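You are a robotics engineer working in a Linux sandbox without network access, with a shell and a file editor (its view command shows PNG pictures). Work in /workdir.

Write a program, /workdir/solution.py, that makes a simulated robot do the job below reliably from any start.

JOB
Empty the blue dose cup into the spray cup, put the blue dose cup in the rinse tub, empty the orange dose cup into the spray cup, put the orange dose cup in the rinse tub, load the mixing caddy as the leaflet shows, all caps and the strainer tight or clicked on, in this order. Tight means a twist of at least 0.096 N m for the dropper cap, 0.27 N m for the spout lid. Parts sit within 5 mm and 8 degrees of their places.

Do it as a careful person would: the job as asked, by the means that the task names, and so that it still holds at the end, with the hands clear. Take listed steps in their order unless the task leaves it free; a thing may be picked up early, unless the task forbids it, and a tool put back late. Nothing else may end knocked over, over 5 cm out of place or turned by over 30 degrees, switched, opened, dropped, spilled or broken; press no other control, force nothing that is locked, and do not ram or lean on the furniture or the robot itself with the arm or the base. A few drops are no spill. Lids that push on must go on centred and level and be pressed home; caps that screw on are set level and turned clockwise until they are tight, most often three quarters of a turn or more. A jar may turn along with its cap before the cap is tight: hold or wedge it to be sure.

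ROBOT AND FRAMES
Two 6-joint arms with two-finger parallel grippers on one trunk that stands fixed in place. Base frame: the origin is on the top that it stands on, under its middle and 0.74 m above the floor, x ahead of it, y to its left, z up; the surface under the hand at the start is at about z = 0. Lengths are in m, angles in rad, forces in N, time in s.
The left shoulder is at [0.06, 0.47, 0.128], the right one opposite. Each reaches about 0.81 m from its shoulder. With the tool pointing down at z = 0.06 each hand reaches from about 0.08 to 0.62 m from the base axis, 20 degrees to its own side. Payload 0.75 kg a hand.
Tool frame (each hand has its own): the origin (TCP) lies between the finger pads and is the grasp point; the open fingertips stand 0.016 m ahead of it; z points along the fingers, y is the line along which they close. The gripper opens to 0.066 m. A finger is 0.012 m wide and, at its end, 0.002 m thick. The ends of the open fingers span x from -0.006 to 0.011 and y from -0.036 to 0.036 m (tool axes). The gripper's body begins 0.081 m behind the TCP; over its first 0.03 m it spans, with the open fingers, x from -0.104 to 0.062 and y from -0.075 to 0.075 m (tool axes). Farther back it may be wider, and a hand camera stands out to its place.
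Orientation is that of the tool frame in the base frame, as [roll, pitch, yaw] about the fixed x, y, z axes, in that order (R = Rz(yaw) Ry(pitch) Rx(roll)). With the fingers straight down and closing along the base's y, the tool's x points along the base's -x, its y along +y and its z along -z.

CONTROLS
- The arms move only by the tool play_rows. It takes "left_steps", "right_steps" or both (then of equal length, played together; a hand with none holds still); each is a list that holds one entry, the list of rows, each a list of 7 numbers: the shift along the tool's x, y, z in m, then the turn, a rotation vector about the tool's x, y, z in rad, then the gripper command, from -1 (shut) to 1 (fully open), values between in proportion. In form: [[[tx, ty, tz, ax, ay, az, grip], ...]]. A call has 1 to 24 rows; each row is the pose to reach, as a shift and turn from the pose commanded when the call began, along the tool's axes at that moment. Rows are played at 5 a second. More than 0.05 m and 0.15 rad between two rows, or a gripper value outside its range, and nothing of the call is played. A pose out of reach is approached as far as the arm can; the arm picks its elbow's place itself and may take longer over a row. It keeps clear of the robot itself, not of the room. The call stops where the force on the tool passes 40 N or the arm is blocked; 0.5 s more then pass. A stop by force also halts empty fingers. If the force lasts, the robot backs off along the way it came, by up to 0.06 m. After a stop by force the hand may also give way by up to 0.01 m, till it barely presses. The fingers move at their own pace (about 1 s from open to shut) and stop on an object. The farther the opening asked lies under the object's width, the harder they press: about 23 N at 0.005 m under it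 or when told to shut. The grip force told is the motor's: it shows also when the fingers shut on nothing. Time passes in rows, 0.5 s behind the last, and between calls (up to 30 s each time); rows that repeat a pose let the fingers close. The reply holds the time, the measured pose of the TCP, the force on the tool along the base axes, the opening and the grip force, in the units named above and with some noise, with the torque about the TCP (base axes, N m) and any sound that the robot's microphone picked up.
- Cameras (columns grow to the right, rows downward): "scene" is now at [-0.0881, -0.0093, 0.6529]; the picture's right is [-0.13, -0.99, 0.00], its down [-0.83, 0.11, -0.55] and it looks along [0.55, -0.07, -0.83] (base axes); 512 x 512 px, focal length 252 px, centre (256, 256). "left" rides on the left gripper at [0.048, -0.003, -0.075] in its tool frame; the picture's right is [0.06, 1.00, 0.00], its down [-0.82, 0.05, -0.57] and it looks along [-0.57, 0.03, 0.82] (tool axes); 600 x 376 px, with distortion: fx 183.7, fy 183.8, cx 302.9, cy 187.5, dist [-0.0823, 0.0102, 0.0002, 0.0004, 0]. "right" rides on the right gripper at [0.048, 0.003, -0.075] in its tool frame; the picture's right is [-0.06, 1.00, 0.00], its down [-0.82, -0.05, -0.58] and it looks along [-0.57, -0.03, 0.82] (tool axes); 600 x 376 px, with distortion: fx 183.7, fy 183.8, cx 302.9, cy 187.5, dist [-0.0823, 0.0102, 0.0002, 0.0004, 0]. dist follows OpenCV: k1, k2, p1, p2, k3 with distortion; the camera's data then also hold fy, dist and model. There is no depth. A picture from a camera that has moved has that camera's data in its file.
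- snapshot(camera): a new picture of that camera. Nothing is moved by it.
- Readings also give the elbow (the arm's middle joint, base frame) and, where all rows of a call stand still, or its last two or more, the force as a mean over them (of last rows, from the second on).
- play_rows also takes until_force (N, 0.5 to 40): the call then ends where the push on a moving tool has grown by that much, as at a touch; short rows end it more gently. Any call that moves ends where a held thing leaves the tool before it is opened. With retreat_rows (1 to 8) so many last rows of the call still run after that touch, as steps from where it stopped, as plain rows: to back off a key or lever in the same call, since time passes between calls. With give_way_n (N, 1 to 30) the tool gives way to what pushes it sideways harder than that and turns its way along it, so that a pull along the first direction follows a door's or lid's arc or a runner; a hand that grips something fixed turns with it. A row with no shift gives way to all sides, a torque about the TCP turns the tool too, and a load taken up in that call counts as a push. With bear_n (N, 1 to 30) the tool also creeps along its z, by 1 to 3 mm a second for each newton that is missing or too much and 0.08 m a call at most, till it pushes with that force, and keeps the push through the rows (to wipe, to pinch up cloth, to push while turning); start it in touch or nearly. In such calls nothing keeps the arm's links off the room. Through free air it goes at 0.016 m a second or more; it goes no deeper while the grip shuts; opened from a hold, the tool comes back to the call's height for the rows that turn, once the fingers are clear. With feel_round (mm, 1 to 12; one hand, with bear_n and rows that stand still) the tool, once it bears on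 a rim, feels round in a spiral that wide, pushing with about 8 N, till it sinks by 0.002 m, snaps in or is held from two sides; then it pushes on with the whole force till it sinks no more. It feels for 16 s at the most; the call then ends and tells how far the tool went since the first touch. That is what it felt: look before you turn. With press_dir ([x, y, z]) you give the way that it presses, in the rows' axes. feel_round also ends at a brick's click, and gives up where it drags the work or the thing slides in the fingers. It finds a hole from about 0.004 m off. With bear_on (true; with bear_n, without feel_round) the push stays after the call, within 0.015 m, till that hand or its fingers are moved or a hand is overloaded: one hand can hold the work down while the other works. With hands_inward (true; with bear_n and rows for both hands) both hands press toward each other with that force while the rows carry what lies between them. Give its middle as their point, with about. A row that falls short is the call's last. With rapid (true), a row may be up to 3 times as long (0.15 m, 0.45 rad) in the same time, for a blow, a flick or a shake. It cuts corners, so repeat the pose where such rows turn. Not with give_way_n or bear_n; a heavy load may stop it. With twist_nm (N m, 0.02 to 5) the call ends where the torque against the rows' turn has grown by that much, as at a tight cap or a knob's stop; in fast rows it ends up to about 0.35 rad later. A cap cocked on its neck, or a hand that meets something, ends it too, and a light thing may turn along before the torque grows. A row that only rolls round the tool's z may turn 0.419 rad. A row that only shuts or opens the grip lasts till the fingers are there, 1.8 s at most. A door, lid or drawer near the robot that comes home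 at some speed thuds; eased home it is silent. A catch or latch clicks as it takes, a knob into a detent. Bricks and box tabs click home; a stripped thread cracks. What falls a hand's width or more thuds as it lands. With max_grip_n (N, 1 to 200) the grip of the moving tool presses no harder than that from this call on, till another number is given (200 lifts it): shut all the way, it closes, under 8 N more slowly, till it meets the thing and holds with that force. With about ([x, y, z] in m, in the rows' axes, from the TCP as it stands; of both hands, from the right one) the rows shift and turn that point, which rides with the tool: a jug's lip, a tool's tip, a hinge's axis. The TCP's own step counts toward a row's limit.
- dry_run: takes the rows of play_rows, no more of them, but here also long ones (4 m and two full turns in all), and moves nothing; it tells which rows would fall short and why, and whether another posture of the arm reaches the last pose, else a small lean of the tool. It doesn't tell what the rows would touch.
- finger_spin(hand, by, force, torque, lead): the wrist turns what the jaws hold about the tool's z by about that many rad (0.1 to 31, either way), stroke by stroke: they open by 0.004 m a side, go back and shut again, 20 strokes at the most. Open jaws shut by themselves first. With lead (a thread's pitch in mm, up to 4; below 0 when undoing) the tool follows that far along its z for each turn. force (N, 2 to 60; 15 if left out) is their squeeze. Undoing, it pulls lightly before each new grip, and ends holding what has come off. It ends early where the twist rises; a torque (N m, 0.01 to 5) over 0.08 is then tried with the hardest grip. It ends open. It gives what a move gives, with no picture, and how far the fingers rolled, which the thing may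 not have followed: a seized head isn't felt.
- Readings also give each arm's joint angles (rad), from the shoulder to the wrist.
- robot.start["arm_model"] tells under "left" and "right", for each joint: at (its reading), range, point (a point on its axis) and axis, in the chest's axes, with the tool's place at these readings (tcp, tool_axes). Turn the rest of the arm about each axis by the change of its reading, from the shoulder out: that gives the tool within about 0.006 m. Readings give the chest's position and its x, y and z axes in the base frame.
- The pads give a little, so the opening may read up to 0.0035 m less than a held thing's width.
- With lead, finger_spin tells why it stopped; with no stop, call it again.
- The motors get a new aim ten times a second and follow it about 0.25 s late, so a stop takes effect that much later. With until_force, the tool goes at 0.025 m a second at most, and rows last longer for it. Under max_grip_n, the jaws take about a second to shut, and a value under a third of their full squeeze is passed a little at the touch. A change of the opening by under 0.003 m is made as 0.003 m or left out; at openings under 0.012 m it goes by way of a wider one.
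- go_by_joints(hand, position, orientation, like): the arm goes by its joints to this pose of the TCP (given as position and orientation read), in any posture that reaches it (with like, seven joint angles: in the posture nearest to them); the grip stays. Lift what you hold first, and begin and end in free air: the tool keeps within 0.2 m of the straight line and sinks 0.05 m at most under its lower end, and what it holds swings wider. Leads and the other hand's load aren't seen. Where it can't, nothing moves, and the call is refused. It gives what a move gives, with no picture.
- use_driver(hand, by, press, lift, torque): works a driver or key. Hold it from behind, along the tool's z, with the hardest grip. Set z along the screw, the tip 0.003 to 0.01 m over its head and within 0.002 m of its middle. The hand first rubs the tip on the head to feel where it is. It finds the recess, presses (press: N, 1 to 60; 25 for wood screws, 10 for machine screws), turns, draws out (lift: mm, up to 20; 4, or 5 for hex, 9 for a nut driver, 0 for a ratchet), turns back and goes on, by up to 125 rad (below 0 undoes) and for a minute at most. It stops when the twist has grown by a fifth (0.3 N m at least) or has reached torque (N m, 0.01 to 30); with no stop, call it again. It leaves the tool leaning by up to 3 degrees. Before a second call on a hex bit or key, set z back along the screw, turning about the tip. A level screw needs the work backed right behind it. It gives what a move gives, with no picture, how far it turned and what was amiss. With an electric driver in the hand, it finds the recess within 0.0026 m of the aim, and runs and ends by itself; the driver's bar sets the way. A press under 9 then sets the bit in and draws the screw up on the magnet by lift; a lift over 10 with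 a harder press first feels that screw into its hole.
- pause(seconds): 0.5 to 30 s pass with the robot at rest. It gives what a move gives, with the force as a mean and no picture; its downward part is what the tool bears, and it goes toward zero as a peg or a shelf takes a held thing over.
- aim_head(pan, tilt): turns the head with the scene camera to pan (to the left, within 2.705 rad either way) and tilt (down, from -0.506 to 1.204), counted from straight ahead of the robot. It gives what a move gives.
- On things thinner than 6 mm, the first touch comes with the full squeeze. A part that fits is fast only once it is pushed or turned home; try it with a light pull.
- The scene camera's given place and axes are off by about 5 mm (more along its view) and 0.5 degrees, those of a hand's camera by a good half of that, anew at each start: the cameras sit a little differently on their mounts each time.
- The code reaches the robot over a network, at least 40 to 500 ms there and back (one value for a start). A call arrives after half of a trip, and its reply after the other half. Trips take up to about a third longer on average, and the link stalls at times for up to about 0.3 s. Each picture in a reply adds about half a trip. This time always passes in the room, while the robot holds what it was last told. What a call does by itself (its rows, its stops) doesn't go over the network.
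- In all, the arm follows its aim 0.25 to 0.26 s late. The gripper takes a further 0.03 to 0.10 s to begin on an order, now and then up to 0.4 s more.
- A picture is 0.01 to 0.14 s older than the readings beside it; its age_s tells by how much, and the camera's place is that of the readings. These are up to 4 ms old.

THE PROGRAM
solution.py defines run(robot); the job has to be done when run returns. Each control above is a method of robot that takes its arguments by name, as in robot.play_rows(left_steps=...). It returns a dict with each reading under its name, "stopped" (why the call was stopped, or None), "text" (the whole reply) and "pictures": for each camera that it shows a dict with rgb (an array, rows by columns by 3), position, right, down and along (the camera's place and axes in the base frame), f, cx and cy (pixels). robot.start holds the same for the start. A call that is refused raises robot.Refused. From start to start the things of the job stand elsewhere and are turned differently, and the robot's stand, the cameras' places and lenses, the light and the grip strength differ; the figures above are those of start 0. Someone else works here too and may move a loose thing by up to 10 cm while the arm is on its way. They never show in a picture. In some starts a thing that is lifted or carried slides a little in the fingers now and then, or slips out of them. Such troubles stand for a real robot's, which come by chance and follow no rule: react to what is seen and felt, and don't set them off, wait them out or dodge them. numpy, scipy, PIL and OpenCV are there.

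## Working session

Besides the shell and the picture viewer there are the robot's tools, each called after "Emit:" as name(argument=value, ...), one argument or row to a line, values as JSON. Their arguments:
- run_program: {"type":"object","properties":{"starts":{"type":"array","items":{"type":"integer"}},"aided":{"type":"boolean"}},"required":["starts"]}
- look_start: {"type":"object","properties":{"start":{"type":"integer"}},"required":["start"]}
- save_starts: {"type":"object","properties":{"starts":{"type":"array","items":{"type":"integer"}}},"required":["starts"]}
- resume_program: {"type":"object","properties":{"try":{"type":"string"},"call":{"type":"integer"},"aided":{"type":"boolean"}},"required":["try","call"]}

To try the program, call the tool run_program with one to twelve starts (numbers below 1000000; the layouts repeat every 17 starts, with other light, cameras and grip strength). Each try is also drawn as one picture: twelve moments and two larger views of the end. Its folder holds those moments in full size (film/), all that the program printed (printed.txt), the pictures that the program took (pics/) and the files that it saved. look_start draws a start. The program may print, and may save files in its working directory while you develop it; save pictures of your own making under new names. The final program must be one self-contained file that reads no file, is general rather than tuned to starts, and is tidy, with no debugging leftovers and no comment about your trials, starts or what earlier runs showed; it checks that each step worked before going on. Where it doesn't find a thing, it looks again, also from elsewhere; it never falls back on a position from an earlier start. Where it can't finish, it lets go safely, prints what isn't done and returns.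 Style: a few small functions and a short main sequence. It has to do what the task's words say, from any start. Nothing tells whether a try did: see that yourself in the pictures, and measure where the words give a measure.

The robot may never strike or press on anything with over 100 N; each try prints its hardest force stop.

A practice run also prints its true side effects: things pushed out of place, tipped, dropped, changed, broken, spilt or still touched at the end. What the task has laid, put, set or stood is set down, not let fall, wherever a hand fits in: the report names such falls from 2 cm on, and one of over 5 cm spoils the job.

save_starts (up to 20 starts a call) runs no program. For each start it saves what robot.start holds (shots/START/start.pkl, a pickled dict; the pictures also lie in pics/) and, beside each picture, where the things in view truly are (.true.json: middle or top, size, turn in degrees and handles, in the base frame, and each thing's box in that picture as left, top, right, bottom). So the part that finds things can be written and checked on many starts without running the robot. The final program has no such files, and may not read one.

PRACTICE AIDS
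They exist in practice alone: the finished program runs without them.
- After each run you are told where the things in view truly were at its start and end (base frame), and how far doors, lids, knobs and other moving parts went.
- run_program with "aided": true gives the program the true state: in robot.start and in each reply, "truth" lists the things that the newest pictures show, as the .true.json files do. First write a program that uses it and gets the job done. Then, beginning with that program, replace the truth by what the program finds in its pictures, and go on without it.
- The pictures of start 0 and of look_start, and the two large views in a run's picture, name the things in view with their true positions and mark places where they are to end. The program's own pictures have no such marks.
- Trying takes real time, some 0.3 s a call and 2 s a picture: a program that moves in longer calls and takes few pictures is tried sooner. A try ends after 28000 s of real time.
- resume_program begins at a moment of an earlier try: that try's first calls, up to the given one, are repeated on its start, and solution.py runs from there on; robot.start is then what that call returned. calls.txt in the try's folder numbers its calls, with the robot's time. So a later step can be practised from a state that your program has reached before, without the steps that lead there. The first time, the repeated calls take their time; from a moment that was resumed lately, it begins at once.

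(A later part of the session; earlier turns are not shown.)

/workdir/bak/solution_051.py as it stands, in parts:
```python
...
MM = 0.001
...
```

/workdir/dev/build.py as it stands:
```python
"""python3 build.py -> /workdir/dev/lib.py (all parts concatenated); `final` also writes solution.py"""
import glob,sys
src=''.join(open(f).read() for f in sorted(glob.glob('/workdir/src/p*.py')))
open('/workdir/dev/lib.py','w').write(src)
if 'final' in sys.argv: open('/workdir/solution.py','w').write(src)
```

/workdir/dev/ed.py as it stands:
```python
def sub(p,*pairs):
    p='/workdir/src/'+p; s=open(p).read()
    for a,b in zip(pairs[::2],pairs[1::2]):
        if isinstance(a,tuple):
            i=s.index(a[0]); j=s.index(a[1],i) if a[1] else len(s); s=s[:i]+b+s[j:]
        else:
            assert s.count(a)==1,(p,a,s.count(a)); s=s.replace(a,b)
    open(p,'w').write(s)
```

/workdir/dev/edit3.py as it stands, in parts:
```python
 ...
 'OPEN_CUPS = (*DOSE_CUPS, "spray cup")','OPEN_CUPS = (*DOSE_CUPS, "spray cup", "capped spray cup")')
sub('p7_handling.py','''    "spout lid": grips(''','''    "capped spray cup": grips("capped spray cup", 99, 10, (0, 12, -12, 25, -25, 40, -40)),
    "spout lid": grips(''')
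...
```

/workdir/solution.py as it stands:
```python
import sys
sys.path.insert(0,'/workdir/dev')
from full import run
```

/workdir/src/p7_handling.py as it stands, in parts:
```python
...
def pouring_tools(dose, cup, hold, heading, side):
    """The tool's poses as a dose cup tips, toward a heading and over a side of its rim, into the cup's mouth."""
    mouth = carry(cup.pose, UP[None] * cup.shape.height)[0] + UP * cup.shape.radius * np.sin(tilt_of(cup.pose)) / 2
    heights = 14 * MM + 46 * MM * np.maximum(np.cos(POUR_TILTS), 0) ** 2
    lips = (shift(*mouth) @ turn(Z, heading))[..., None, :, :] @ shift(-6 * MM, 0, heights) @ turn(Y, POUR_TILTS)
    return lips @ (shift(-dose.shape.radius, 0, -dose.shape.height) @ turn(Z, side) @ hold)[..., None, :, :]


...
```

```bash
cd /workdir; cp bak/solution_051.py solution.py; for s in 153 156 152 157 148 145 151 155; do echo == $s; grep -hE "TIPPED|TROUBLE|STOPPED|park" runs/058_start$s/out.txt | sed -E 's/  +/ /g' | cut -c1-190; done
```

```text
== 153
[ 123] TIPPED blue dose cup 37 room 14.4 ([0.505, 0.06, 0.124], 2.0, 37, [0.091, 0.156]) ([0.48, 0.043, 0.045], 119.0, 11, [-0.001, 0.091])
[ 123] TROUBLE injected
[ 137] TIPPED blue dose cup 37 room 13.0 ([0.506, 0.059, 0.121], 3.0, 35, [0.088, 0.153]) ([0.48, 0.043, 0.045], 119.0, 11, [-0.001, 0.091])
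[ 145] TIPPED blue dose cup 124 room 6.9 ([0.494, 0.046, 0.125], -81.0, 123, [0.093, 0.158]) ([0.48, 0.043, 0.045], 119.0, 11, [-0.001, 0.091])
[ 174] TIPPED orange dose cup 37 room 17.3 ([0.506, 0.06, 0.126], 81.0, 36, [0.094, 0.158]) ([0.48, 0.043, 0.045], 119.0, 11, [-0.001, 0.091])
[ 181] TIPPED orange dose cup 125 room 9.8 ([0.494, 0.045, 0.126], 176.0, 123, [0.094, 0.158]) ([0.48, 0.043, 0.045], 119.0, 11, [-0.001, 0.091])
[ 181] TROUBLE injected
[ 196] TIPPED orange dose cup 37 room 15.0 ([0.505, 0.059, 0.124], 81.0, 36, [0.092, 0.156]) ([0.48, 0.043, 0.045], 119.0, 11, [-0.001, 0.091])
[ 204] TIPPED orange dose cup 124 room 9.0 ([0.493, 0.045, 0.125], 177.0, 123, [0.093, 0.157]) ([0.48, 0.043, 0.045], 119.0, 11, [-0.001, 0.091])
== 156
[ 119] TIPPED blue dose cup 38 room 12.9 ([0.409, 0.281, 0.126], -154.0, 36, [0.094, 0.158]) ([0.407, 0.3, 0.047], -110.0, 19, [-0.003, 0.096])
[ 126] TIPPED blue dose cup 125 room 15.0 ([0.409, 0.301, 0.129], 162.0, 123, [0.097, 0.161]) ([0.407, 0.3, 0.047], -110.0, 19, [-0.003, 0.096])
[ 126] TROUBLE injected
[ 139] TIPPED blue dose cup 37 room 11.2 ([0.409, 0.28, 0.127], -156.0, 44, [0.094, 0.16]) ([0.407, 0.3, 0.047], -110.0, 19, [-0.003, 0.096])
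[ 146] TIPPED blue dose cup 125 room 15.8 ([0.411, 0.303, 0.132], 159.0, 132, [0.099, 0.165]) ([0.407, 0.3, 0.047], -110.0, 19, [-0.003, 0.096])
[ 175] TIPPED orange dose cup 37 room 12.3 ([0.399, 0.282, 0.124], 75.0, 36, [0.095, 0.152]) ([0.407, 0.3, 0.047], -110.0, 19, [-0.003, 0.096])
[ 175] TROUBLE injected
[ 182] TIPPED orange dose cup 37 room 11.9 ([0.4, 0.284, 0.127], 75.0, 36, [0.099, 0.155]) ([0.407, 0.3, 0.047], -110.0, 19, [-0.003, 0.096])
[ 189] TIPPED orange dose cup 124 room 15.0 ([0.404, 0.301, 0.129], -105.0, 123, [0.102, 0.156]) ([0.407, 0.3, 0.047], -110.0, 19, [-0.003, 0.096])
== 152
[ 134] TIPPED blue dose cup 38 room 21.4 ([0.515, 0.151, 0.124], 137.0, 37, [0.095, 0.152]) ([0.484, 0.129, 0.045], -36.0, 12, [-0.003, 0.093])
[ 142] TIPPED blue dose cup 125 room 3.0 ([0.503, 0.139, 0.122], 135.0, 124, [0.095, 0.149]) ([0.484, 0.129, 0.045], -36.0, 12, [-0.003, 0.093])
[ 142] TROUBLE injected
[ 157] TIPPED blue dose cup 37 room 17.7 ([0.515, 0.152, 0.121], 138.0, 34, [0.093, 0.149]) ([0.484, 0.129, 0.045], -36.0, 12, [-0.003, 0.093])
[ 164] TIPPED blue dose cup 120 room 2.7 ([0.502, 0.138, 0.126], 131.0, 118, [0.097, 0.155]) ([0.484, 0.129, 0.045], -36.0, 12, [-0.003, 0.093])
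[ 191] TIPPED orange dose cup 37 room 19.0 ([0.516, 0.151, 0.123], 134.0, 35, [0.094, 0.151]) ([0.484, 0.129, 0.045], -36.0, 12, [-0.003, 0.093])
[ 191] TROUBLE injected
[ 205] TIPPED orange dose cup 37 room 18.3 ([0.515, 0.149, 0.122], 136.0, 34, [0.094, 0.151]) ([0.484, 0.129, 0.045], -36.0, 12, [-0.003, 0.093])
[ 212] TIPPED orange dose cup 124 room 7.6 ([0.504, 0.138, 0.129], 136.0, 122, [0.102, 0.155]) ([0.484, 0.129, 0.045], -36.0, 12, [-0.003, 0.093])
== 157
[ 148] TIPPED blue dose cup 38 room 13.8 ([0.156, 0.006, 0.118], 103.0, 36, [0.087, 0.149]) ([0.185, 0.021, 0.041], -59.0, 0, [0.0, 0.082])
[ 148] TROUBLE injected
[ 163] TIPPED blue dose cup 37 room 14.2 ([0.157, 0.007, 0.119], 103.0, 36, [0.088, 0.151]) ([0.185, 0.021, 0.041], -59.0, 0, [0.0, 0.082])
[ 170] TIPPED blue dose cup 125 room 11.5 ([0.175, 0.016, 0.12], 132.0, 124, [0.089, 0.151]) ([0.185, 0.021, 0.041], -59.0, 0, [0.0, 0.082])
[ 197] TIPPED orange dose cup 38 room 14.4 ([0.156, 0.006, 0.118], -172.0, 36, [0.087, 0.149]) ([0.185, 0.021, 0.041], -59.0, 0, [0.0, 0.082])
[ 204] TIPPED orange dose cup 125 room 12.0 ([0.174, 0.016, 0.12], 61.0, 123, [0.09, 0.151]) ([0.185, 0.021, 0.041], -59.0, 0, [0.0, 0.082])
[ 204] TROUBLE injected
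[ 220] TIPPED orange dose cup 38 room 13.9 ([0.157, 0.006, 0.118], -172.0, 37, [0.087, 0.149]) ([0.185, 0.021, 0.041], -59.0, 0, [0.0, 0.082])
[ 227] TIPPED orange dose cup 125 room 12.3 ([0.174, 0.017, 0.121], 60.0, 124, [0.09, 0.151]) ([0.185, 0.021, 0.041], -59.0, 0, [0.0, 0.082])
== 148
[ 142] TIPPED blue dose cup 37 room 12.1 ([0.239, 0.181, 0.124], 172.0, 34, [0.092, 0.156]) ([0.26, 0.204, 0.049], 8.0, 0, [0.008, 0.09])
[ 149] TIPPED blue dose cup 125 room 11.3 ([0.254, 0.193, 0.127], 109.0, 122, [0.095, 0.16]) ([0.26, 0.204, 0.049], 8.0, 0, [0.008, 0.09])
[ 149] TROUBLE injected
[ 165] TIPPED blue dose cup 38 room 11.1 ([0.239, 0.182, 0.123], 170.0, 36, [0.091, 0.156]) ([0.26, 0.204, 0.049], 8.0, 0, [0.008, 0.09])
[ 172] TIPPED blue dose cup 124 room 12.5 ([0.252, 0.194, 0.129], 106.0, 123, [0.096, 0.161]) ([0.26, 0.204, 0.049], 8.0, 0, [0.008, 0.09])
[ 200] TIPPED orange dose cup 38 room 11.6 ([0.237, 0.183, 0.123], -110.0, 36, [0.092, 0.155]) ([0.26, 0.204, 0.049], 8.0, 0, [0.008, 0.09])
[ 200] TROUBLE injected
[ 215] TIPPED orange dose cup 37 room 12.3 ([0.238, 0.181, 0.123], -113.0, 35, [0.092, 0.154]) ([0.26, 0.204, 0.049], 8.0, 0, [0.008, 0.09])
[ 222] TIPPED orange dose cup 125 room 13.5 ([0.253, 0.193, 0.129], 13.0, 122, [0.099, 0.16]) ([0.26, 0.204, 0.049], 8.0, 0, [0.008, 0.09])
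== 145
[ 123] TIPPED blue dose cup 37 room 13.5 ([0.334, 0.214, 0.125], -96.0, 37, [0.092, 0.157]) ([0.306, 0.196, 0.049], -55.0, 0, [0.008, 0.09])
[ 123] TROUBLE injected
[ 138] TIPPED blue dose cup 37 room 13.0 ([0.334, 0.213, 0.124], -95.0, 36, [0.092, 0.157]) ([0.306, 0.196, 0.049], -55.0, 0, [0.008, 0.09])
[ 145] TIPPED blue dose cup 125 room 15.8 ([0.318, 0.203, 0.132], -33.0, 123, [0.099, 0.165]) ([0.306, 0.196, 0.049], -55.0, 0, [0.008, 0.09])
[ 173] TIPPED orange dose cup 37 room 13.9 ([0.334, 0.215, 0.124], -64.0, 35, [0.095, 0.153]) ([0.306, 0.196, 0.049], -55.0, 0, [0.008, 0.09])
[ 180] TIPPED orange dose cup 124 room 16.0 ([0.317, 0.204, 0.132], -56.0, 122, [0.103, 0.16]) ([0.306, 0.196, 0.049], -55.0, 0, [0.008, 0.09])
[ 180] TROUBLE injected
[ 196] TIPPED orange dose cup 37 room 14.0 ([0.334, 0.213, 0.125], -65.0, 35, [0.096, 0.155]) ([0.306, 0.196, 0.049], -55.0, 0, [0.008, 0.09])
[ 203] TIPPED orange dose cup 125 room 15.0 ([0.317, 0.204, 0.131], -55.0, 122, [0.103, 0.16]) ([0.306, 0.196, 0.049], -55.0, 0, [0.008, 0.09])
== 151
[ 118] TIPPED blue dose cup 38 room 16.6 ([0.417, 0.168, 0.13], 63.0, 38, [0.1, 0.159]) ([0.426, 0.199, 0.049], -121.0, 0, [0.008, 0.09])
[ 118] TROUBLE injected
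[ 132] TIPPED blue dose cup 37 room 14.3 ([0.41, 0.171, 0.127], 48.0, 37, [0.097, 0.157]) ([0.426, 0.199, 0.049], -121.0, 0, [0.008, 0.09])
[ 139] TIPPED blue dose cup 124 room 12.3 ([0.42, 0.187, 0.129], -103.0, 124, [0.1, 0.158]) ([0.426, 0.199, 0.049], -121.0, 0, [0.008, 0.09])
[ 171] TIPPED orange dose cup 37 room 14.1 ([0.417, 0.169, 0.127], 57.0, 37, [0.097, 0.158]) ([0.426, 0.199, 0.049], -121.0, 0, [0.008, 0.09])
[ 178] TIPPED orange dose cup 125 room 12.0 ([0.423, 0.185, 0.129], -79.0, 124, [0.099, 0.159]) ([0.426, 0.199, 0.049], -121.0, 0, [0.008, 0.09])
[ 178] TROUBLE injected
[ 192] TIPPED orange dose cup 38 room 14.8 ([0.418, 0.169, 0.128], 57.0, 37, [0.098, 0.159]) ([0.426, 0.199, 0.049], -121.0, 0, [0.008, 0.09])
[ 199] TIPPED orange dose cup 125 room 13.0 ([0.423, 0.187, 0.13], -79.0, 124, [0.1, 0.16]) ([0.426, 0.199, 0.049], -121.0, 0, [0.008, 0.09])
== 155
[ 138] TIPPED blue dose cup 38 room 14.2 ([0.484, 0.169, 0.118], -16.0, 37, [0.087, 0.148]) ([0.468, 0.14, 0.041], 172.0, 0, [0.0, 0.082])
[ 138] TROUBLE injected
[ 152] TIPPED blue dose cup 37 room 15.6 ([0.486, 0.169, 0.12], -16.0, 37, [0.089, 0.151]) ([0.468, 0.14, 0.041], 172.0, 0, [0.0, 0.082])
[ 159] TIPPED blue dose cup 124 room 7.2 ([0.478, 0.15, 0.121], -41.0, 124, [0.091, 0.151]) ([0.468, 0.14, 0.041], 172.0, 0, [0.0, 0.082])
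[ 184] TIPPED orange dose cup 37 room 14.6 ([0.447, 0.118, 0.12], 156.0, 36, [0.088, 0.151]) ([0.468, 0.14, 0.041], 172.0, 0, [0.0, 0.082])
[ 192] TIPPED orange dose cup 125 room 3.2 ([0.459, 0.132, 0.12], 121.0, 123, [0.089, 0.152]) ([0.468, 0.14, 0.041], 172.0, 0, [0.0, 0.082])
[ 192] TROUBLE injected
[ 210] TIPPED orange dose cup 38 room 15.2 ([0.486, 0.17, 0.119], 54.0, 36, [0.09, 0.148]) ([0.468, 0.14, 0.041], 172.0, 0, [0.0, 0.082])
[ 217] TIPPED orange dose cup 124 room 10.1 ([0.477, 0.151, 0.122], -111.0, 123, [0.094, 0.151]) ([0.468, 0.14, 0.041], 172.0, 0, [0.0, 0.082])
```

```bash
cd /workdir/dev; python3 - <<'E'
from ed import sub
sub('p7_handling.py','14 * MM + 46 * MM *','17 * MM + 43 * MM *')
E
echo '{"keep_views":0}' > cfg.json; python3 build.py final; python3 lint.py; cd ..; diff bak/solution_051.py solution.py; cp solution.py bak/solution_059.py; rm -rf bak/src_059; cp -r src bak/src_059; md5sum solution.py
```

```text
unused arg facing eye
long correct 28
1291c1291
<     """A joint path with the tool turned as little as is needed to keep its load upright."""
---
>     """A joint path with the tool turned as little as is needed to keep its load upright, or to right it step by step."""
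1294c1294,1295
<     righting = Rotation.from_rotvec(unit(np.cross(loads[:, :3, 2], UP)) * tilt_of(loads)[:, None])
---
>     allowed = np.clip(tilt_of(arm.tool @ load_pose) - 0.1 * (1 + np.arange(len(path))), 0, tilt_of(loads))
>     righting = Rotation.from_rotvec(unit(np.cross(loads[:, :3, 2], UP)) * (tilt_of(loads) - allowed)[:, None])
1968c1969
<     heights = 14 * MM + 36 * MM * np.maximum(np.cos(POUR_TILTS), 0) ** 2
---
>     heights = 17 * MM + 43 * MM * np.maximum(np.cos(POUR_TILTS), 0) ** 2
1995c1996
<     """Tips a held dose cup over the cup, looking while it is still too upright to run, and lets it drain."""
---
>     """Tips a held dose cup over the cup, looking while it is still too upright to run, lets it drain and tips it back."""
2006,2016c2007,2018
<     arm.go(path()[:4], 0.015)
<     confirm(cell, arm, dose, cup)
<     arm.settle(arm.tool_at(path()[3]), 2 * MM)
<     arm.go(path()[4:], 0.008)
<     cell.robot.pause(seconds=5)
<     confirm(cell, arm, dose)
<     cup.refill(4 * MM)
<     tilt = tilt_of(dose.pose)
<     arm.go(path()[::-1], 0.02)
<     if tilt < 105 * DEG:
<         raise Trouble(f"the {dose.name} did not tip far enough")
---
>     try:
>         arm.go(path()[:4], 0.015)
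>         confirm(cell, arm, dose, cup)
>         arm.settle(arm.tool_at(path()[3]), 2 * MM)
>         arm.go(path()[4:], 0.008)
>         cell.robot.pause(seconds=5)
>         confirm(cell, arm, dose)
>         cup.refill(4 * MM)
>         if tilt_of(dose.pose) < 105 * DEG:
>             raise Trouble(f"the {dose.name} did not tip far enough")
>     finally:
>         arm.go(path()[effort(arm.q, path()).argmin()::-1], 0.02)
07d464e0a4b36f21418253bdc4b1d29a  solution.py
```

Emit:
run_program(
  starts=[159,160,161,162,163,164,165,166,167,168,169,170],
)

```text
start 159: the program ran to its end; ended at 2517 s after 1029 calls; force stops 0; side effects: none; picture: runs/059_start159/film.png
truly, at the start (base frame, m): blue dose cup middle [0.492, 0.224, 0.022], turned 177.0 degrees; spray cup middle [0.252, 0.128, 0.049], turned 71.0 degrees; rinse tub inside top [0.288, 0.386, 0.004], turned -101.0 degrees; orange dose cup middle [0.466, 0.339, 0.022], turned 6.0 degrees; mixing caddy middle [0.336, -0.05, 0.016], turned -90.0 degrees; reducer dropper middle [0.568, -0.334, 0.025], turned 93.0 degrees; gloss dropper middle [0.333, -0.328, 0.067], turned -90.0 degrees; paint dropper middle [0.133, -0.346, 0.018], turned 91.0 degrees; dropper cap middle [0.381, -0.267, 0.018], turned 168.0 degrees; dropper cap middle [0.245, -0.245, 0.018], turned 90.0 degrees; dropper cap middle [0.465, -0.094, 0.01], turned -177.0 degrees; spout lid middle [0.153, 0.199, 0.021], turned -4.0 degrees; paint strainer middle [0.26, 0.276, 0.015], turned -112.0 degrees; dust cap middle [0.304, 0.28, 0.022], turned -84.0 degrees; polishing cloth middle [0.338, -0.574, 0.017], its own corners [[0.346, -0.583, 0.001], [0.391, -0.489, 0.001], [0.364, -0.502, 0.034], [0.264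, -0.706, 0.001]], 26% lying open; cup board middle [0.307, 0.204, 0.004], turned -95.0 degrees
truly, at the end (base frame, m): blue dose cup middle [0.322, 0.378, 0.026], turned -100.0 degrees; spray cup middle [0.297, -0.051, 0.049], turned 79.0 degrees; rinse tub inside top [0.288, 0.386, 0.004], turned -101.0 degrees; orange dose cup middle [0.254, 0.392, 0.026], turned 61.0 degrees; mixing caddy middle [0.336, -0.05, 0.016], turned -90.0 degrees; reducer dropper middle [0.372, 0.032, 0.082], turned -86.0 degrees; gloss dropper middle [0.372, -0.056, 0.067], turned -72.0 degrees; paint dropper middle [0.374, -0.13, 0.057], turned 117.0 degrees; dropper cap middle [0.372, 0.032, 0.15], turned 151.0 degrees; dropper cap middle [0.372, -0.056, 0.12], turned -81.0 degrees; dropper cap middle [0.374, -0.13, 0.099], turned 26.0 degrees; spout lid middle [0.297, -0.051, 0.097], turned -39.0 degrees; dust cap middle [0.297, -0.051, 0.114], turned -131.0 degrees; rinse tub middle [0.288, 0.386, 0.011], turned -101.0 degrees; polishing cloth middle [0.338, -0.574, 0.017], its own corners [[0.346, -0.583, 0.001], [0.391, -0.489, 0.001], [0.364, -0.502, 0.034], [0.264, -0.706, 0.001]], 26% lying open; bottle board middle [0.336, -0.29, 0.004], turned -90.0 degrees

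start 160: the program ran to its end; ended at 816 s after 286 calls; force stops 0; side effects: none; picture: runs/059_start160/film.png
truly, at the start (base frame, m): blue dose cup middle [0.383, 0.274, 0.03], turned -16.0 degrees; spray cup middle [0.287, 0.316, 0.049], turned -54.0 degrees; rinse tub inside top [0.309, 0.422, 0.004], turned -86.0 degrees; orange dose cup middle [0.078, 0.328, 0.022], turned -22.0 degrees; mixing caddy middle [0.336, 0.0, 0.016], turned -90.0 degrees; reducer dropper middle [0.465, -0.134, 0.074], turned 28.0 degrees; gloss dropper middle [0.333, -0.278, 0.067], turned -90.0 degrees; paint dropper middle [0.283, -0.38, 0.049], turned 37.0 degrees; dropper cap middle [0.472, 0.059, 0.01], turned 53.0 degrees; dropper cap middle [0.245, -0.195, 0.018], turned 90.0 degrees; dropper cap middle [0.164, -0.152, 0.01], turned 158.0 degrees; spout lid middle [0.049, 0.167, 0.017], turned 6.0 degrees; paint strainer middle [0.483, 0.243, 0.007], turned -94.0 degrees; dust cap middle [0.19, 0.097, 0.014], turned 159.0 degrees; polishing cloth middle [0.338, -0.524, 0.017], its own corners [[0.346, -0.533, 0.001], [0.391, -0.439, 0.001], [0.364, -0.452, 0.034], [0.264, -0.656, 0.001]], 26% lying open; rinse tub middle [0.309, 0.422, 0.011], turned -86.0 degrees
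truly, at the end (base frame, m): blue dose cup middle [0.345, 0.425, 0.026], turned -26.0 degrees; spray cup middle [0.287, 0.316, 0.049], turned -54.0 degrees; rinse tub inside top [0.309, 0.422, 0.004], turned -86.0 degrees; orange dose cup middle [0.274, 0.419, 0.026], turned 62.0 degrees; mixing caddy middle [0.356, 0.022, 0.016], turned -90.0 degrees; reducer dropper middle [0.394, 0.104, 0.082], turned 100.0 degrees; gloss dropper middle [0.395, 0.016, 0.067], turned -72.0 degrees; paint dropper middle [0.395, -0.057, 0.057], turned 60.0 degrees; dropper cap middle [0.472, 0.059, 0.01], turned 53.0 degrees; dropper cap middle [0.245, -0.195, 0.018], turned 90.0 degrees; dropper cap middle [0.164, -0.152, 0.01], turned 158.0 degrees; spout lid middle [0.049, 0.167, 0.017], turned 6.0 degrees; paint strainer middle [0.483, 0.243, 0.007], turned -94.0 degrees; dust cap middle [0.19, 0.097, 0.014], turned 159.0 degrees; polishing cloth middle [0.338, -0.524, 0.017], its own corners [[0.346, -0.533, 0.001], [0.391, -0.439, 0.001], [0.364, -0.452, 0.034], [0.264, -0.656, 0.001]], 26% lying open; rinse tub middle [0.309, 0.422, 0.011], turned -86.0 degrees
Giving up, as neither hand can get at the orange cap. Not done: screw the orange cap on the reducer; keep the reducer in the caddy; screw the blue cap on the gloss; keep the gloss in the caddy; screw the black cap on the paint; keep the paint in the caddy; put the spray cup in the caddy; screw the spout lid on the spray cup; keep the spray cup in the caddy; click the strainer in; click the dust cap on; keep the reducer in the caddy; keep the gloss in the caddy; keep the paint in the caddy; keep the spray cup in the caddy; keep the blue dose cup in the rinse tub; keep the orange dose cup in the rinse tub

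start 161: the program ran to its end; ended at 2355 s after 1017 calls; force stops 0; side effects: none; picture: runs/059_start161/film.png
truly, at the start (base frame, m): blue dose cup middle [0.531, 0.206, 0.022], turned -82.0 degrees; spray cup middle [0.155, -0.042, 0.041], turned -68.0 degrees; rinse tub inside top [0.275, 0.308, 0.004], turned -91.0 degrees; orange dose cup middle [0.077, 0.126, 0.022], turned 84.0 degrees; mixing caddy middle [0.286, -0.1, 0.016], turned -90.0 degrees; reducer dropper middle [0.425, -0.068, 0.074], turned 111.0 degrees; gloss dropper middle [0.283, -0.378, 0.067], turned -90.0 degrees; paint dropper middle [0.185, -0.474, 0.049], turned 2.0 degrees; dropper cap middle [0.503, -0.362, 0.01], turned 11.0 degrees; dropper cap middle [0.195, -0.295, 0.018], turned 90.0 degrees; dropper cap middle [0.428, 0.019, 0.01], turned 162.0 degrees; spout lid middle [0.156, 0.145, 0.024], turned 100.0 degrees; paint strainer middle [0.384, 0.069, 0.015], turned 143.0 degrees; dust cap middle [0.307, 0.202, 0.022], turned -26.0 degrees; cup board middle [0.286, 0.15, 0.004], turned -90.0 degrees; polishing cloth middle [0.288, -0.624, 0.017], its own corners [[0.296, -0.633, 0.001], [0.341, -0.539, 0.001], [0.314, -0.552, 0.034], [0.214, -0.756, 0.001]], 26% lying open
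truly, at the end (base frame, m): blue dose cup middle [0.311, 0.308, 0.026], turned 149.0 degrees; spray cup middle [0.246, -0.099, 0.049], turned -142.0 degrees; rinse tub inside top [0.276, 0.308, 0.004], turned -91.0 degrees; orange dose cup middle [0.24, 0.306, 0.026], turned 49.0 degrees; mixing caddy middle [0.285, -0.1, 0.016], turned -90.0 degrees; reducer dropper middle [0.321, -0.018, 0.082], turned 123.0 degrees; gloss dropper middle [0.322, -0.105, 0.067], turned -61.0 degrees; paint dropper middle [0.322, -0.18, 0.057], turned 50.0 degrees; dropper cap middle [0.321, -0.018, 0.15], turned 157.0 degrees; dropper cap middle [0.322, -0.105, 0.12], turned -91.0 degrees; dropper cap middle [0.322, -0.18, 0.099], turned -23.0 degrees; spout lid middle [0.246, -0.099, 0.097], turned -152.0 degrees; dust cap middle [0.246, -0.099, 0.114], turned -59.0 degrees; polishing cloth middle [0.288, -0.624, 0.017], its own corners [[0.296, -0.633, 0.001], [0.341, -0.539, 0.001], [0.314, -0.552, 0.034], [0.214, -0.756, 0.001]], 26% lying open; bottle board middle [0.286, -0.34, 0.004], turned -90.0 degrees; rinse tub middle [0.276, 0.308, 0.011], turned -91.0 degrees

start 162: the program ran to its end; ended at 2660 s after 1104 calls; force stops 0; side effects: none; picture: runs/059_start162/film.png
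truly, at the start (base frame, m): blue dose cup middle [0.59, 0.233, 0.022], turned -22.0 degrees; spray cup middle [0.306, 0.196, 0.049], turned -55.0 degrees; rinse tub inside top [0.332, 0.443, 0.004], turned -85.0 degrees; orange dose cup middle [0.333, 0.334, 0.03], turned -120.0 degrees; mixing caddy middle [0.326, -0.002, 0.016], turned -88.0 degrees; reducer dropper middle [0.13, -0.168, 0.074], turned -170.0 degrees; gloss dropper middle [0.333, -0.278, 0.067], turned -90.0 degrees; paint dropper middle [0.235, -0.345, 0.049], turned 10.0 degrees; dropper cap middle [0.206, 0.093, 0.01], turned -84.0 degrees; dropper cap middle [0.245, -0.195, 0.018], turned 90.0 degrees; dropper cap middle [0.441, -0.151, 0.014], turned -153.0 degrees; spout lid middle [0.405, 0.206, 0.025], turned -70.0 degrees; paint strainer middle [0.215, 0.252, 0.015], turned 1.0 degrees; dust cap middle [0.449, 0.033, 0.014], turned -54.0 degrees; polishing cloth middle [0.338, -0.524, 0.017], its own corners [[0.346, -0.533, 0.001], [0.391, -0.439, 0.001], [0.364, -0.452, 0.034], [0.264, -0.656, 0.001]], 26% lying open; cup board middle [0.329, 0.246, 0.004], turned -89.0 degrees
truly, at the end (base frame, m): blue dose cup middle [0.367, 0.445, 0.026], turned -125.0 degrees; spray cup middle [0.289, -0.004, 0.049], turned -78.0 degrees; rinse tub inside top [0.332, 0.443, 0.004], turned -85.0 degrees; orange dose cup middle [0.298, 0.439, 0.026], turned -99.0 degrees; mixing caddy middle [0.327, -0.001, 0.016], turned -88.0 degrees; reducer dropper middle [0.362, 0.08, 0.082], turned 168.0 degrees; gloss dropper middle [0.364, -0.005, 0.067], turned -61.0 degrees; paint dropper middle [0.369, -0.079, 0.057], turned 29.0 degrees; dropper cap middle [0.362, 0.08, 0.15], turned 121.0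 degrees; dropper cap middle [0.364, -0.005, 0.12], turned -113.0 degrees; dropper cap middle [0.369, -0.079, 0.099], turned -16.0 degrees; spout lid middle [0.289, -0.004, 0.097], turned -103.0 degrees; dust cap middle [0.289, -0.004, 0.114], turned -105.0 degrees; polishing cloth middle [0.338, -0.524, 0.017], its own corners [[0.346, -0.533, 0.001], [0.391, -0.439, 0.001], [0.364, -0.452, 0.034], [0.264, -0.656, 0.001]], 26% lying open; rinse tub middle [0.332, 0.443, 0.011], turned -85.0 degrees; cup board middle [0.329, 0.247, 0.004], turned -89.0 degrees

start 163: the program ran to its end; ended at 2475 s after 971 calls; force stops 0; side effects: none; picture: runs/059_start163/film.png
truly, at the start (base frame, m): blue dose cup middle [0.439, 0.059, 0.022], turned -101.0 degrees; spray cup middle [0.243, 0.152, 0.049], turned 12.0 degrees; rinse tub inside top [0.264, 0.374, 0.004], turned -92.0 degrees; orange dose cup middle [0.109, 0.166, 0.022], turned 114.0 degrees; mixing caddy middle [0.297, -0.037, 0.016], turned -88.0 degrees; reducer dropper middle [0.368, -0.299, 0.082], turned 57.0 degrees; gloss dropper middle [0.297, -0.327, 0.067], turned -94.0 degrees; paint dropper middle [0.065, -0.313, 0.049], turned 170.0 degrees; dropper cap middle [0.206, -0.303, 0.018], turned 31.0 degrees; dropper cap middle [0.215, -0.238, 0.018], turned 86.0 degrees; dropper cap middle [0.455, 0.005, 0.01], turned -14.0 degrees; spout lid middle [0.138, 0.053, 0.017], turned 76.0 degrees; paint strainer middle [0.297, 0.281, 0.015], turned 4.0 degrees; dust cap middle [0.133, 0.234, 0.018], turned -65.0 degrees; polishing cloth middle [0.288, -0.574, 0.017], its own corners [[0.296, -0.583, 0.001], [0.341, -0.489, 0.001], [0.314, -0.502, 0.034], [0.214, -0.706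, 0.001]], 26% lying open; cup board middle [0.275, 0.21, 0.004], turned -85.0 degrees
truly, at the end (base frame, m): blue dose cup middle [0.298, 0.375, 0.026], turned 137.0 degrees; spray cup middle [0.261, -0.042, 0.049], turned 38.0 degrees; rinse tub inside top [0.265, 0.374, 0.004], turned -92.0 degrees; orange dose cup middle [0.23, 0.376, 0.026], turned -176.0 degrees; mixing caddy middle [0.298, -0.04, 0.016], turned -88.0 degrees; reducer dropper middle [0.334, 0.041, 0.082], turned 94.0 degrees; gloss dropper middle [0.335, -0.045, 0.067], turned -64.0 degrees; paint dropper middle [0.338, -0.12, 0.057], turned 127.0 degrees; dropper cap middle [0.334, 0.041, 0.15], turned -62.0 degrees; dropper cap middle [0.335, -0.045, 0.12], turned -105.0 degrees; dropper cap middle [0.338, -0.12, 0.099], turned 165.0 degrees; spout lid middle [0.261, -0.042, 0.097], turned 56.0 degrees; dust cap middle [0.261, -0.042, 0.114], turned 38.0 degrees; polishing cloth middle [0.288, -0.574, 0.017], its own corners [[0.296, -0.583, 0.001], [0.341, -0.489, 0.001], [0.314, -0.502, 0.034], [0.214, -0.706, 0.001]], 26% lying open; rinse tub middle [0.265, 0.374, 0.011], turned -92.0 degrees; bottle board middle [0.303, -0.289, 0.004], turned -94.0 degrees

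start 164: the program ran to its end; ended at 2195 s after 996 calls; force stops 0; side effects: none; picture: runs/059_start164/film.png
truly, at the start (base frame, m): blue dose cup middle [0.443, 0.248, 0.03], turned 162.0 degrees; spray cup middle [0.535, 0.338, 0.041], turned -111.0 degrees; rinse tub inside top [0.28, 0.426, 0.004], turned -78.0 degrees; orange dose cup middle [0.152, 0.289, 0.022], turned 1.0 degrees; mixing caddy middle [0.34, -0.008, 0.016], turned -90.0 degrees; reducer dropper middle [0.451, -0.307, 0.082], turned 175.0 degrees; gloss dropper middle [0.329, -0.282, 0.067], turned -90.0 degrees; paint dropper middle [0.268, -0.343, 0.049], turned -97.0 degrees; dropper cap middle [0.463, -0.212, 0.015], turned 29.0 degrees; dropper cap middle [0.241, -0.199, 0.018], turned 90.0 degrees; dropper cap middle [0.392, -0.177, 0.018], turned -91.0 degrees; spout lid middle [0.274, 0.23, 0.025], turned 145.0 degrees; paint strainer middle [0.164, 0.218, 0.007], turned 154.0 degrees; dust cap middle [0.188, 0.067, 0.014], turned -157.0 degrees; polishing cloth middle [0.338, -0.524, 0.017], its own corners [[0.346, -0.533, 0.001], [0.391, -0.439, 0.001], [0.364, -0.452, 0.034], [0.264, -0.656, 0.001]], 26% lying open; cup board middle [0.324, 0.257, 0.004], turned -90.0 degrees
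truly, at the end (base frame, m): blue dose cup middle [0.314, 0.433, 0.026], turned -129.0 degrees; spray cup middle [0.3, -0.004, 0.049], turned -152.0 degrees; rinse tub inside top [0.28, 0.426, 0.004], turned -78.0 degrees; orange dose cup middle [0.245, 0.418, 0.026], turned 67.0 degrees; mixing caddy middle [0.339, -0.006, 0.016], turned -90.0 degrees; reducer dropper middle [0.379, 0.075, 0.082], turned -148.0 degrees; gloss dropper middle [0.376, -0.012, 0.067], turned -71.0 degrees; paint dropper middle [0.378, -0.085, 0.057], turned -79.0 degrees; dropper cap middle [0.379, 0.075, 0.15], turned -120.0 degrees; dropper cap middle [0.376, -0.012, 0.12], turned -117.0 degrees; dropper cap middle [0.378, -0.085, 0.099], turned 102.0 degrees; spout lid middle [0.3, -0.004, 0.097], turned 121.0 degrees; dust cap middle [0.3, -0.004, 0.114], turned -147.0 degrees; polishing cloth middle [0.338, -0.524, 0.017], its own corners [[0.346, -0.533, 0.001], [0.391, -0.439, 0.001], [0.364, -0.452, 0.034], [0.264, -0.656, 0.001]], 26% lying open; rinse tub middle [0.28, 0.426, 0.011], turned -78.0 degrees; cup board middle [0.324, 0.257, 0.004], turned -90.0 degrees

start 165: the program ran to its end; ended at 2951 s after 1227 calls; force stops 0; side effects: none; picture: runs/059_start165/film.png
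truly, at the start (base frame, m): blue dose cup middle [0.561, 0.27, 0.022], turned 44.0 degrees; spray cup middle [0.26, 0.204, 0.049], turned 8.0 degrees; rinse tub inside top [0.297, 0.338, 0.004], turned -109.0 degrees; orange dose cup middle [0.316, 0.089, 0.03], turned -114.0 degrees; mixing caddy middle [0.349, -0.106, 0.016], turned -88.0 degrees; reducer dropper middle [0.56, -0.353, 0.026], turned 77.0 degrees; gloss dropper middle [0.333, -0.378, 0.067], turned -90.0 degrees; paint dropper middle [0.368, -0.469, 0.049], turned -111.0 degrees; dropper cap middle [0.465, -0.439, 0.01], turned -180.0 degrees; dropper cap middle [0.245, -0.295, 0.018], turned 90.0 degrees; dropper cap middle [0.472, 0.02, 0.01], turned -132.0 degrees; spout lid middle [0.451, 0.179, 0.025], turned 41.0 degrees; paint strainer middle [0.229, 0.039, 0.007], turned 140.0 degrees; dust cap middle [0.474, -0.066, 0.014], turned -34.0 degrees; cup board middle [0.336, 0.15, 0.004], turned -90.0 degrees; polishing cloth middle [0.338, -0.624, 0.017], its own corners [[0.346, -0.633, 0.001], [0.391, -0.539, 0.001], [0.364, -0.552, 0.034], [0.264, -0.756, 0.001]], 26% lying open
truly, at the end (base frame, m): blue dose cup middle [0.331, 0.325, 0.026], turned -102.0 degrees; spray cup middle [0.313, -0.108, 0.049], turned 37.0 degrees; rinse tub inside top [0.297, 0.338, 0.004], turned -109.0 degrees; orange dose cup middle [0.265, 0.349, 0.026], turned -159.0 degrees; mixing caddy middle [0.349, -0.107, 0.016], turned -88.0 degrees; reducer dropper middle [0.384, -0.024, 0.082], turned -109.0 degrees; gloss dropper middle [0.387, -0.111, 0.067], turned -55.0 degrees; paint dropper middle [0.391, -0.185, 0.057], turned -46.0 degrees; dropper cap middle [0.384, -0.024, 0.15], turned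 79.0 degrees; dropper cap middle [0.387, -0.111, 0.12], turned -83.0 degrees; dropper cap middle [0.391, -0.185, 0.099], turned 95.0 degrees; spout lid middle [0.313, -0.108, 0.097], turned 51.0 degrees; dust cap middle [0.313, -0.108, 0.114], turned 8.0 degrees; rinse tub middle [0.297, 0.338, 0.011], turned -109.0 degrees; bottle board middle [0.336, -0.34, 0.004], turned -90.0 degrees; polishing cloth middle [0.338, -0.624, 0.017], its own corners [[0.346, -0.633, 0.001], [0.391, -0.539, 0.001], [0.364, -0.552, 0.034], [0.264, -0.756, 0.001]], 26% lying open

start 166: the program ran to its end; ended at 2358 s after 1015 calls; force stops 0; side effects: none; picture: runs/059_start166/film.png
truly, at the start (base frame, m): blue dose cup middle [0.325, 0.273, 0.03], turned 38.0 degrees; spray cup middle [0.164, 0.168, 0.041], turned 179.0 degrees; rinse tub inside top [0.283, 0.386, 0.004], turned -83.0 degrees; orange dose cup middle [0.464, 0.099, 0.022], turned 124.0 degrees; mixing caddy middle [0.333, -0.054, 0.016], turned -88.0 degrees; reducer dropper middle [0.455, -0.495, 0.026], turned -179.0 degrees; gloss dropper middle [0.333, -0.328, 0.067], turned -90.0 degrees; paint dropper middle [0.206, -0.43, 0.049], turned 150.0 degrees; dropper cap middle [0.503, -0.32, 0.01], turned 65.0 degrees; dropper cap middle [0.245, -0.245, 0.018], turned 90.0 degrees; dropper cap middle [0.169, -0.137, 0.01], turned -106.0 degrees; spout lid middle [0.407, 0.203, 0.025], turned -5.0 degrees; paint strainer middle [0.516, 0.3, 0.007], turned 89.0 degrees; dust cap middle [0.203, -0.035, 0.014], turned -92.0 degrees; polishing cloth middle [0.338, -0.574, 0.017], its own corners [[0.346, -0.583, 0.001], [0.391, -0.489, 0.001], [0.364, -0.502, 0.034], [0.264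, -0.706, 0.001]], 26% lying open; cup board middle [0.316, 0.192, 0.004], turned -91.0 degrees
truly, at the end (base frame, m): blue dose cup middle [0.317, 0.392, 0.026], turned 27.0 degrees; spray cup middle [0.295, -0.057, 0.049], turned -89.0 degrees; rinse tub inside top [0.283, 0.386, 0.004], turned -83.0 degrees; orange dose cup middle [0.249, 0.382, 0.026], turned -36.0 degrees; mixing caddy middle [0.333, -0.054, 0.016], turned -88.0 degrees; reducer dropper middle [0.367, 0.029, 0.082], turned -50.0 degrees; gloss dropper middle [0.371, -0.056, 0.067], turned -69.0 degrees; paint dropper middle [0.374, -0.131, 0.057], turned 151.0 degrees; dropper cap middle [0.367, 0.029, 0.15], turned -62.0 degrees; dropper cap middle [0.371, -0.056, 0.12], turned -90.0 degrees; dropper cap middle [0.374, -0.131, 0.099], turned 76.0 degrees; spout lid middle [0.295, -0.057, 0.097], turned -31.0 degrees; dust cap middle [0.295, -0.057, 0.114], turned -53.0 degrees; rinse tub middle [0.283, 0.386, 0.011], turned -83.0 degrees; polishing cloth middle [0.338, -0.574, 0.017], its own corners [[0.346, -0.583, 0.001], [0.391, -0.489, 0.001], [0.364, -0.502, 0.034], [0.264, -0.706, 0.001]], 26% lying open; bottle board middle [0.336, -0.29, 0.004], turned -90.0 degrees

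start 167: the program ran to its end; ended at 2615 s after 1055 calls; force stops 0; side effects: none; picture: runs/059_start167/film.png
truly, at the start (base frame, m): blue dose cup middle [0.067, 0.088, 0.022], turned -71.0 degrees; spray cup middle [0.283, 0.134, 0.049], turned 77.0 degrees; rinse tub inside top [0.301, 0.335, 0.004], turned -79.0 degrees; orange dose cup middle [0.405, 0.12, 0.03], turned -112.0 degrees; mixing caddy middle [0.336, -0.1, 0.016], turned -90.0 degrees; reducer dropper middle [0.466, -0.168, 0.074], turned -2.0 degrees; gloss dropper middle [0.333, -0.378, 0.067], turned -90.0 degrees; paint dropper middle [0.371, -0.465, 0.049], turned 8.0 degrees; dropper cap middle [0.378, -0.264, 0.018], turned 116.0 degrees; dropper cap middle [0.245, -0.295, 0.018], turned 90.0 degrees; dropper cap middle [0.525, -0.337, 0.01], turned -4.0 degrees; spout lid middle [0.561, 0.208, 0.017], turned 1.0 degrees; paint strainer middle [0.338, 0.118, 0.015], turned 146.0 degrees; dust cap middle [0.402, 0.184, 0.022], turned 149.0 degrees; cup board middle [0.336, 0.15, 0.004], turned -90.0 degrees; polishing cloth middle [0.338, -0.624, 0.017], its own corners [[0.346, -0.633, 0.001], [0.391, -0.539, 0.001], [0.364, -0.552, 0.034], [0.264, -0.756, 0.001]], 26% lying open
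truly, at the end (base frame, m): blue dose cup middle [0.337, 0.342, 0.026], turned -62.0 degrees; spray cup middle [0.299, -0.1, 0.049], turned 29.0 degrees; rinse tub inside top [0.301, 0.335, 0.004], turned -79.0 degrees; orange dose cup middle [0.267, 0.329, 0.026], turned 148.0 degrees; mixing caddy middle [0.336, -0.101, 0.016], turned -90.0 degrees; reducer dropper middle [0.373, -0.021, 0.082], turned 27.0 degrees; gloss dropper middle [0.375, -0.105, 0.067], turned -64.0 degrees; paint dropper middle [0.374, -0.181, 0.057], turned 57.0 degrees; dropper cap middle [0.373, -0.021, 0.15], turned -25.0 degrees; dropper cap middle [0.375, -0.105, 0.12], turned -79.0 degrees; dropper cap middle [0.374, -0.181, 0.099], turned -132.0 degrees; spout lid middle [0.299, -0.1, 0.097], turned -39.0 degrees; paint strainer middle [0.338, 0.118, 0.015], turned 146.0 degrees; dust cap middle [0.402, 0.184, 0.022], turned 149.0 degrees; rinse tub middle [0.301, 0.335, 0.011], turned -79.0 degrees; polishing cloth middle [0.338, -0.624, 0.017], its own corners [[0.346, -0.633, 0.001], [0.391, -0.539, 0.001], [0.364, -0.552, 0.034], [0.264, -0.756, 0.001]], 26% lying open
Giving up, as the capped spray cup is not where it was. Not done: keep the spray cup in the caddy; click the strainer in; click the dust cap on; keep the reducer in the caddy; keep the gloss in the caddy; keep the paint in the caddy; keep the spray cup in the caddy; keep the blue dose cup in the rinse tub; keep the orange dose cup in the rinse tub

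start 168: the program ran to its end; ended at 2308 s after 1022 calls; force stops 0; side effects: none; picture: runs/059_start168/film.png
truly, at the start (base frame, m): blue dose cup middle [0.561, 0.317, 0.022], turned -101.0 degrees; spray cup middle [0.426, 0.199, 0.049], turned -121.0 degrees; rinse tub inside top [0.286, 0.446, 0.004], turned -104.0 degrees; orange dose cup middle [0.263, 0.282, 0.03], turned 106.0 degrees; mixing caddy middle [0.336, 0.0, 0.016], turned -90.0 degrees; reducer dropper middle [0.511, -0.364, 0.074], turned 49.0 degrees; gloss dropper middle [0.333, -0.278, 0.067], turned -90.0 degrees; paint dropper middle [0.357, -0.397, 0.049], turned 13.0 degrees; dropper cap middle [0.068, -0.228, 0.01], turned 38.0 degrees; dropper cap middle [0.245, -0.195, 0.018], turned 90.0 degrees; dropper cap middle [0.202, -0.088, 0.01], turned -158.0 degrees; spout lid middle [0.19, 0.03, 0.017], turned -171.0 degrees; paint strainer middle [0.326, 0.199, 0.015], turned 73.0 degrees; dust cap middle [0.39, 0.339, 0.022], turned 21.0 degrees; polishing cloth middle [0.338, -0.524, 0.017], its own corners [[0.346, -0.533, 0.001], [0.391, -0.439, 0.001], [0.364, -0.452, 0.034], [0.264, -0.656, 0.001]], 26% lying open; cup board middle [0.318, 0.258, 0.004], turned -84.0 degrees
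truly, at the end (base frame, m): blue dose cup middle [0.321, 0.437, 0.026], turned 155.0 degrees; spray cup middle [0.297, 0.001, 0.049], turned -107.0 degrees; rinse tub inside top [0.286, 0.446, 0.004], turned -104.0 degrees; orange dose cup middle [0.252, 0.454, 0.026], turned 151.0 degrees; mixing caddy middle [0.336, 0.0, 0.016], turned -90.0 degrees; reducer dropper middle [0.375, 0.081, 0.082], turned 96.0 degrees; gloss dropper middle [0.373, -0.004, 0.067], turned -62.0 degrees; paint dropper middle [0.373, -0.079, 0.057], turned 55.0 degrees; dropper cap middle [0.375, 0.081, 0.15], turned -16.0 degrees; dropper cap middle [0.373, -0.004, 0.12], turned -123.0 degrees; dropper cap middle [0.373, -0.079, 0.099], turned 8.0 degrees; spout lid middle [0.297, 0.001, 0.097], turned 109.0 degrees; dust cap middle [0.297, 0.001, 0.114], turned -44.0 degrees; rinse tub middle [0.286, 0.446, 0.011], turned -104.0 degrees; polishing cloth middle [0.338, -0.524, 0.017], its own corners [[0.346, -0.533, 0.001], [0.391, -0.439, 0.001], [0.364, -0.452, 0.034], [0.264, -0.656, 0.001]], 26% lying open; cup board middle [0.318, 0.258, 0.004], turned -84.0 degrees

start 169: the program ran to its end; ended at 2781 s after 1098 calls; force stops 0; side effects: none; picture: runs/059_start169/film.png
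truly, at the start (base frame, m): blue dose cup middle [0.632, 0.171, 0.022], turned -171.0 degrees; spray cup middle [0.484, 0.129, 0.045], turned -36.0 degrees; rinse tub inside top [0.282, 0.328, 0.004], turned -91.0 degrees; orange dose cup middle [0.117, 0.117, 0.022], turned 15.0 degrees; mixing caddy middle [0.326, -0.108, 0.016], turned -89.0 degrees; reducer dropper middle [0.508, -0.394, 0.074], turned -121.0 degrees; gloss dropper middle [0.333, -0.378, 0.067], turned -90.0 degrees; paint dropper middle [0.267, -0.474, 0.049], turned -33.0 degrees; dropper cap middle [0.378, -0.287, 0.018], turned -142.0 degrees; dropper cap middle [0.245, -0.295, 0.018], turned 90.0 degrees; dropper cap middle [0.443, 0.018, 0.01], turned -125.0 degrees; spout lid middle [0.28, 0.132, 0.025], turned -100.0 degrees; paint strainer middle [0.315, 0.256, 0.007], turned 30.0 degrees; dust cap middle [0.372, 0.167, 0.022], turned 62.0 degrees; cup board middle [0.336, 0.15, 0.004], turned -90.0 degrees; rinse tub middle [0.282, 0.328, 0.011], turned -91.0 degrees
truly, at the end (base frame, m): blue dose cup middle [0.318, 0.329, 0.026], turned 12.0 degrees; spray cup middle [0.287, -0.108, 0.049], turned -82.0 degrees; rinse tub inside top [0.282, 0.328, 0.004], turned -91.0 degrees; orange dose cup middle [0.247, 0.328, 0.026], turned -23.0 degrees; mixing caddy middle [0.324, -0.106, 0.016], turned -90.0 degrees; reducer dropper middle [0.36, -0.027, 0.082], turned -69.0 degrees; gloss dropper middle [0.363, -0.112, 0.067], turned -63.0 degrees; paint dropper middle [0.363, -0.186, 0.057], turned 4.0 degrees; dropper cap middle [0.36, -0.027, 0.15], turned 87.0 degrees; dropper cap middle [0.363, -0.112, 0.12], turned -87.0 degrees; dropper cap middle [0.363, -0.186, 0.099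], turned 65.0 degrees; spout lid middle [0.287, -0.108, 0.097], turned -106.0 degrees; dust cap middle [0.287, -0.108, 0.114], turned 148.0 degrees; rinse tub middle [0.282, 0.328, 0.011], turned -91.0 degrees; polishing cloth middle [0.338, -0.624, 0.017], its own corners [[0.347, -0.633, 0.001], [0.392, -0.538, 0.001], [0.364, -0.552, 0.034], [0.264, -0.756, 0.001]], 26% lying open; bottle board middle [0.336, -0.34, 0.004], turned -90.0 degrees

start 170: the program ran to its end; ended at 2413 s after 990 calls; force stops 0; side effects: none; picture: runs/059_start170/film.png
truly, at the start (base frame, m): blue dose cup middle [0.354, 0.075, 0.03], turned -21.0 degrees; spray cup middle [0.48, 0.043, 0.045], turned 119.0 degrees; rinse tub inside top [0.322, 0.349, 0.004], turned -71.0 degrees; orange dose cup middle [0.566, 0.284, 0.022], turned -128.0 degrees; mixing caddy middle [0.336, -0.1, 0.016], turned -90.0 degrees; reducer dropper middle [0.458, -0.338, 0.082], turned 135.0 degrees; gloss dropper middle [0.333, -0.378, 0.067], turned -90.0 degrees; paint dropper middle [0.266, -0.489, 0.049], turned -98.0 degrees; dropper cap middle [0.509, -0.433, 0.01], turned 20.0 degrees; dropper cap middle [0.245, -0.295, 0.018], turned 90.0 degrees; dropper cap middle [0.475, -0.137, 0.01], turned -108.0 degrees; spout lid middle [0.194, 0.203, 0.022], turned -176.0 degrees; paint strainer middle [0.234, -0.04, 0.007], turned -22.0 degrees; dust cap middle [0.565, 0.18, 0.014], turned -24.0 degrees; cup board middle [0.336, 0.15, 0.004], turned -90.0 degrees; rinse tub middle [0.322, 0.349, 0.011], turned -71.0 degrees
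truly, at the end (base frame, m): blue dose cup middle [0.356, 0.36, 0.026], turned 97.0 degrees; spray cup middle [0.296, -0.099, 0.049], turned 108.0 degrees; rinse tub inside top [0.322, 0.349, 0.004], turned -71.0 degrees; orange dose cup middle [0.289, 0.337, 0.026], turned -52.0 degrees; mixing caddy middle [0.336, -0.1, 0.016], turned -90.0 degrees; reducer dropper middle [0.373, -0.02, 0.082], turned 174.0 degrees; gloss dropper middle [0.373, -0.105, 0.067], turned -52.0 degrees; paint dropper middle [0.373, -0.179, 0.057], turned -37.0 degrees; dropper cap middle [0.373, -0.02, 0.15], turned -95.0 degrees; dropper cap middle [0.373, -0.105, 0.12], turned -76.0 degrees; dropper cap middle [0.373, -0.179, 0.099], turned 86.0 degrees; spout lid middle [0.296, -0.099, 0.097], turned -82.0 degrees; dust cap middle [0.296, -0.099, 0.114], turned -49.0 degrees; rinse tub middle [0.322, 0.349, 0.011], turned -71.0 degrees; polishing cloth middle [0.338, -0.624, 0.017], its own corners [[0.346, -0.633, 0.001], [0.391, -0.539, 0.001], [0.364, -0.552, 0.034], [0.264, -0.756, 0.001]], 26% lying open; bottle board middle [0.336, -0.34, 0.004], turned -90.0 degrees
```

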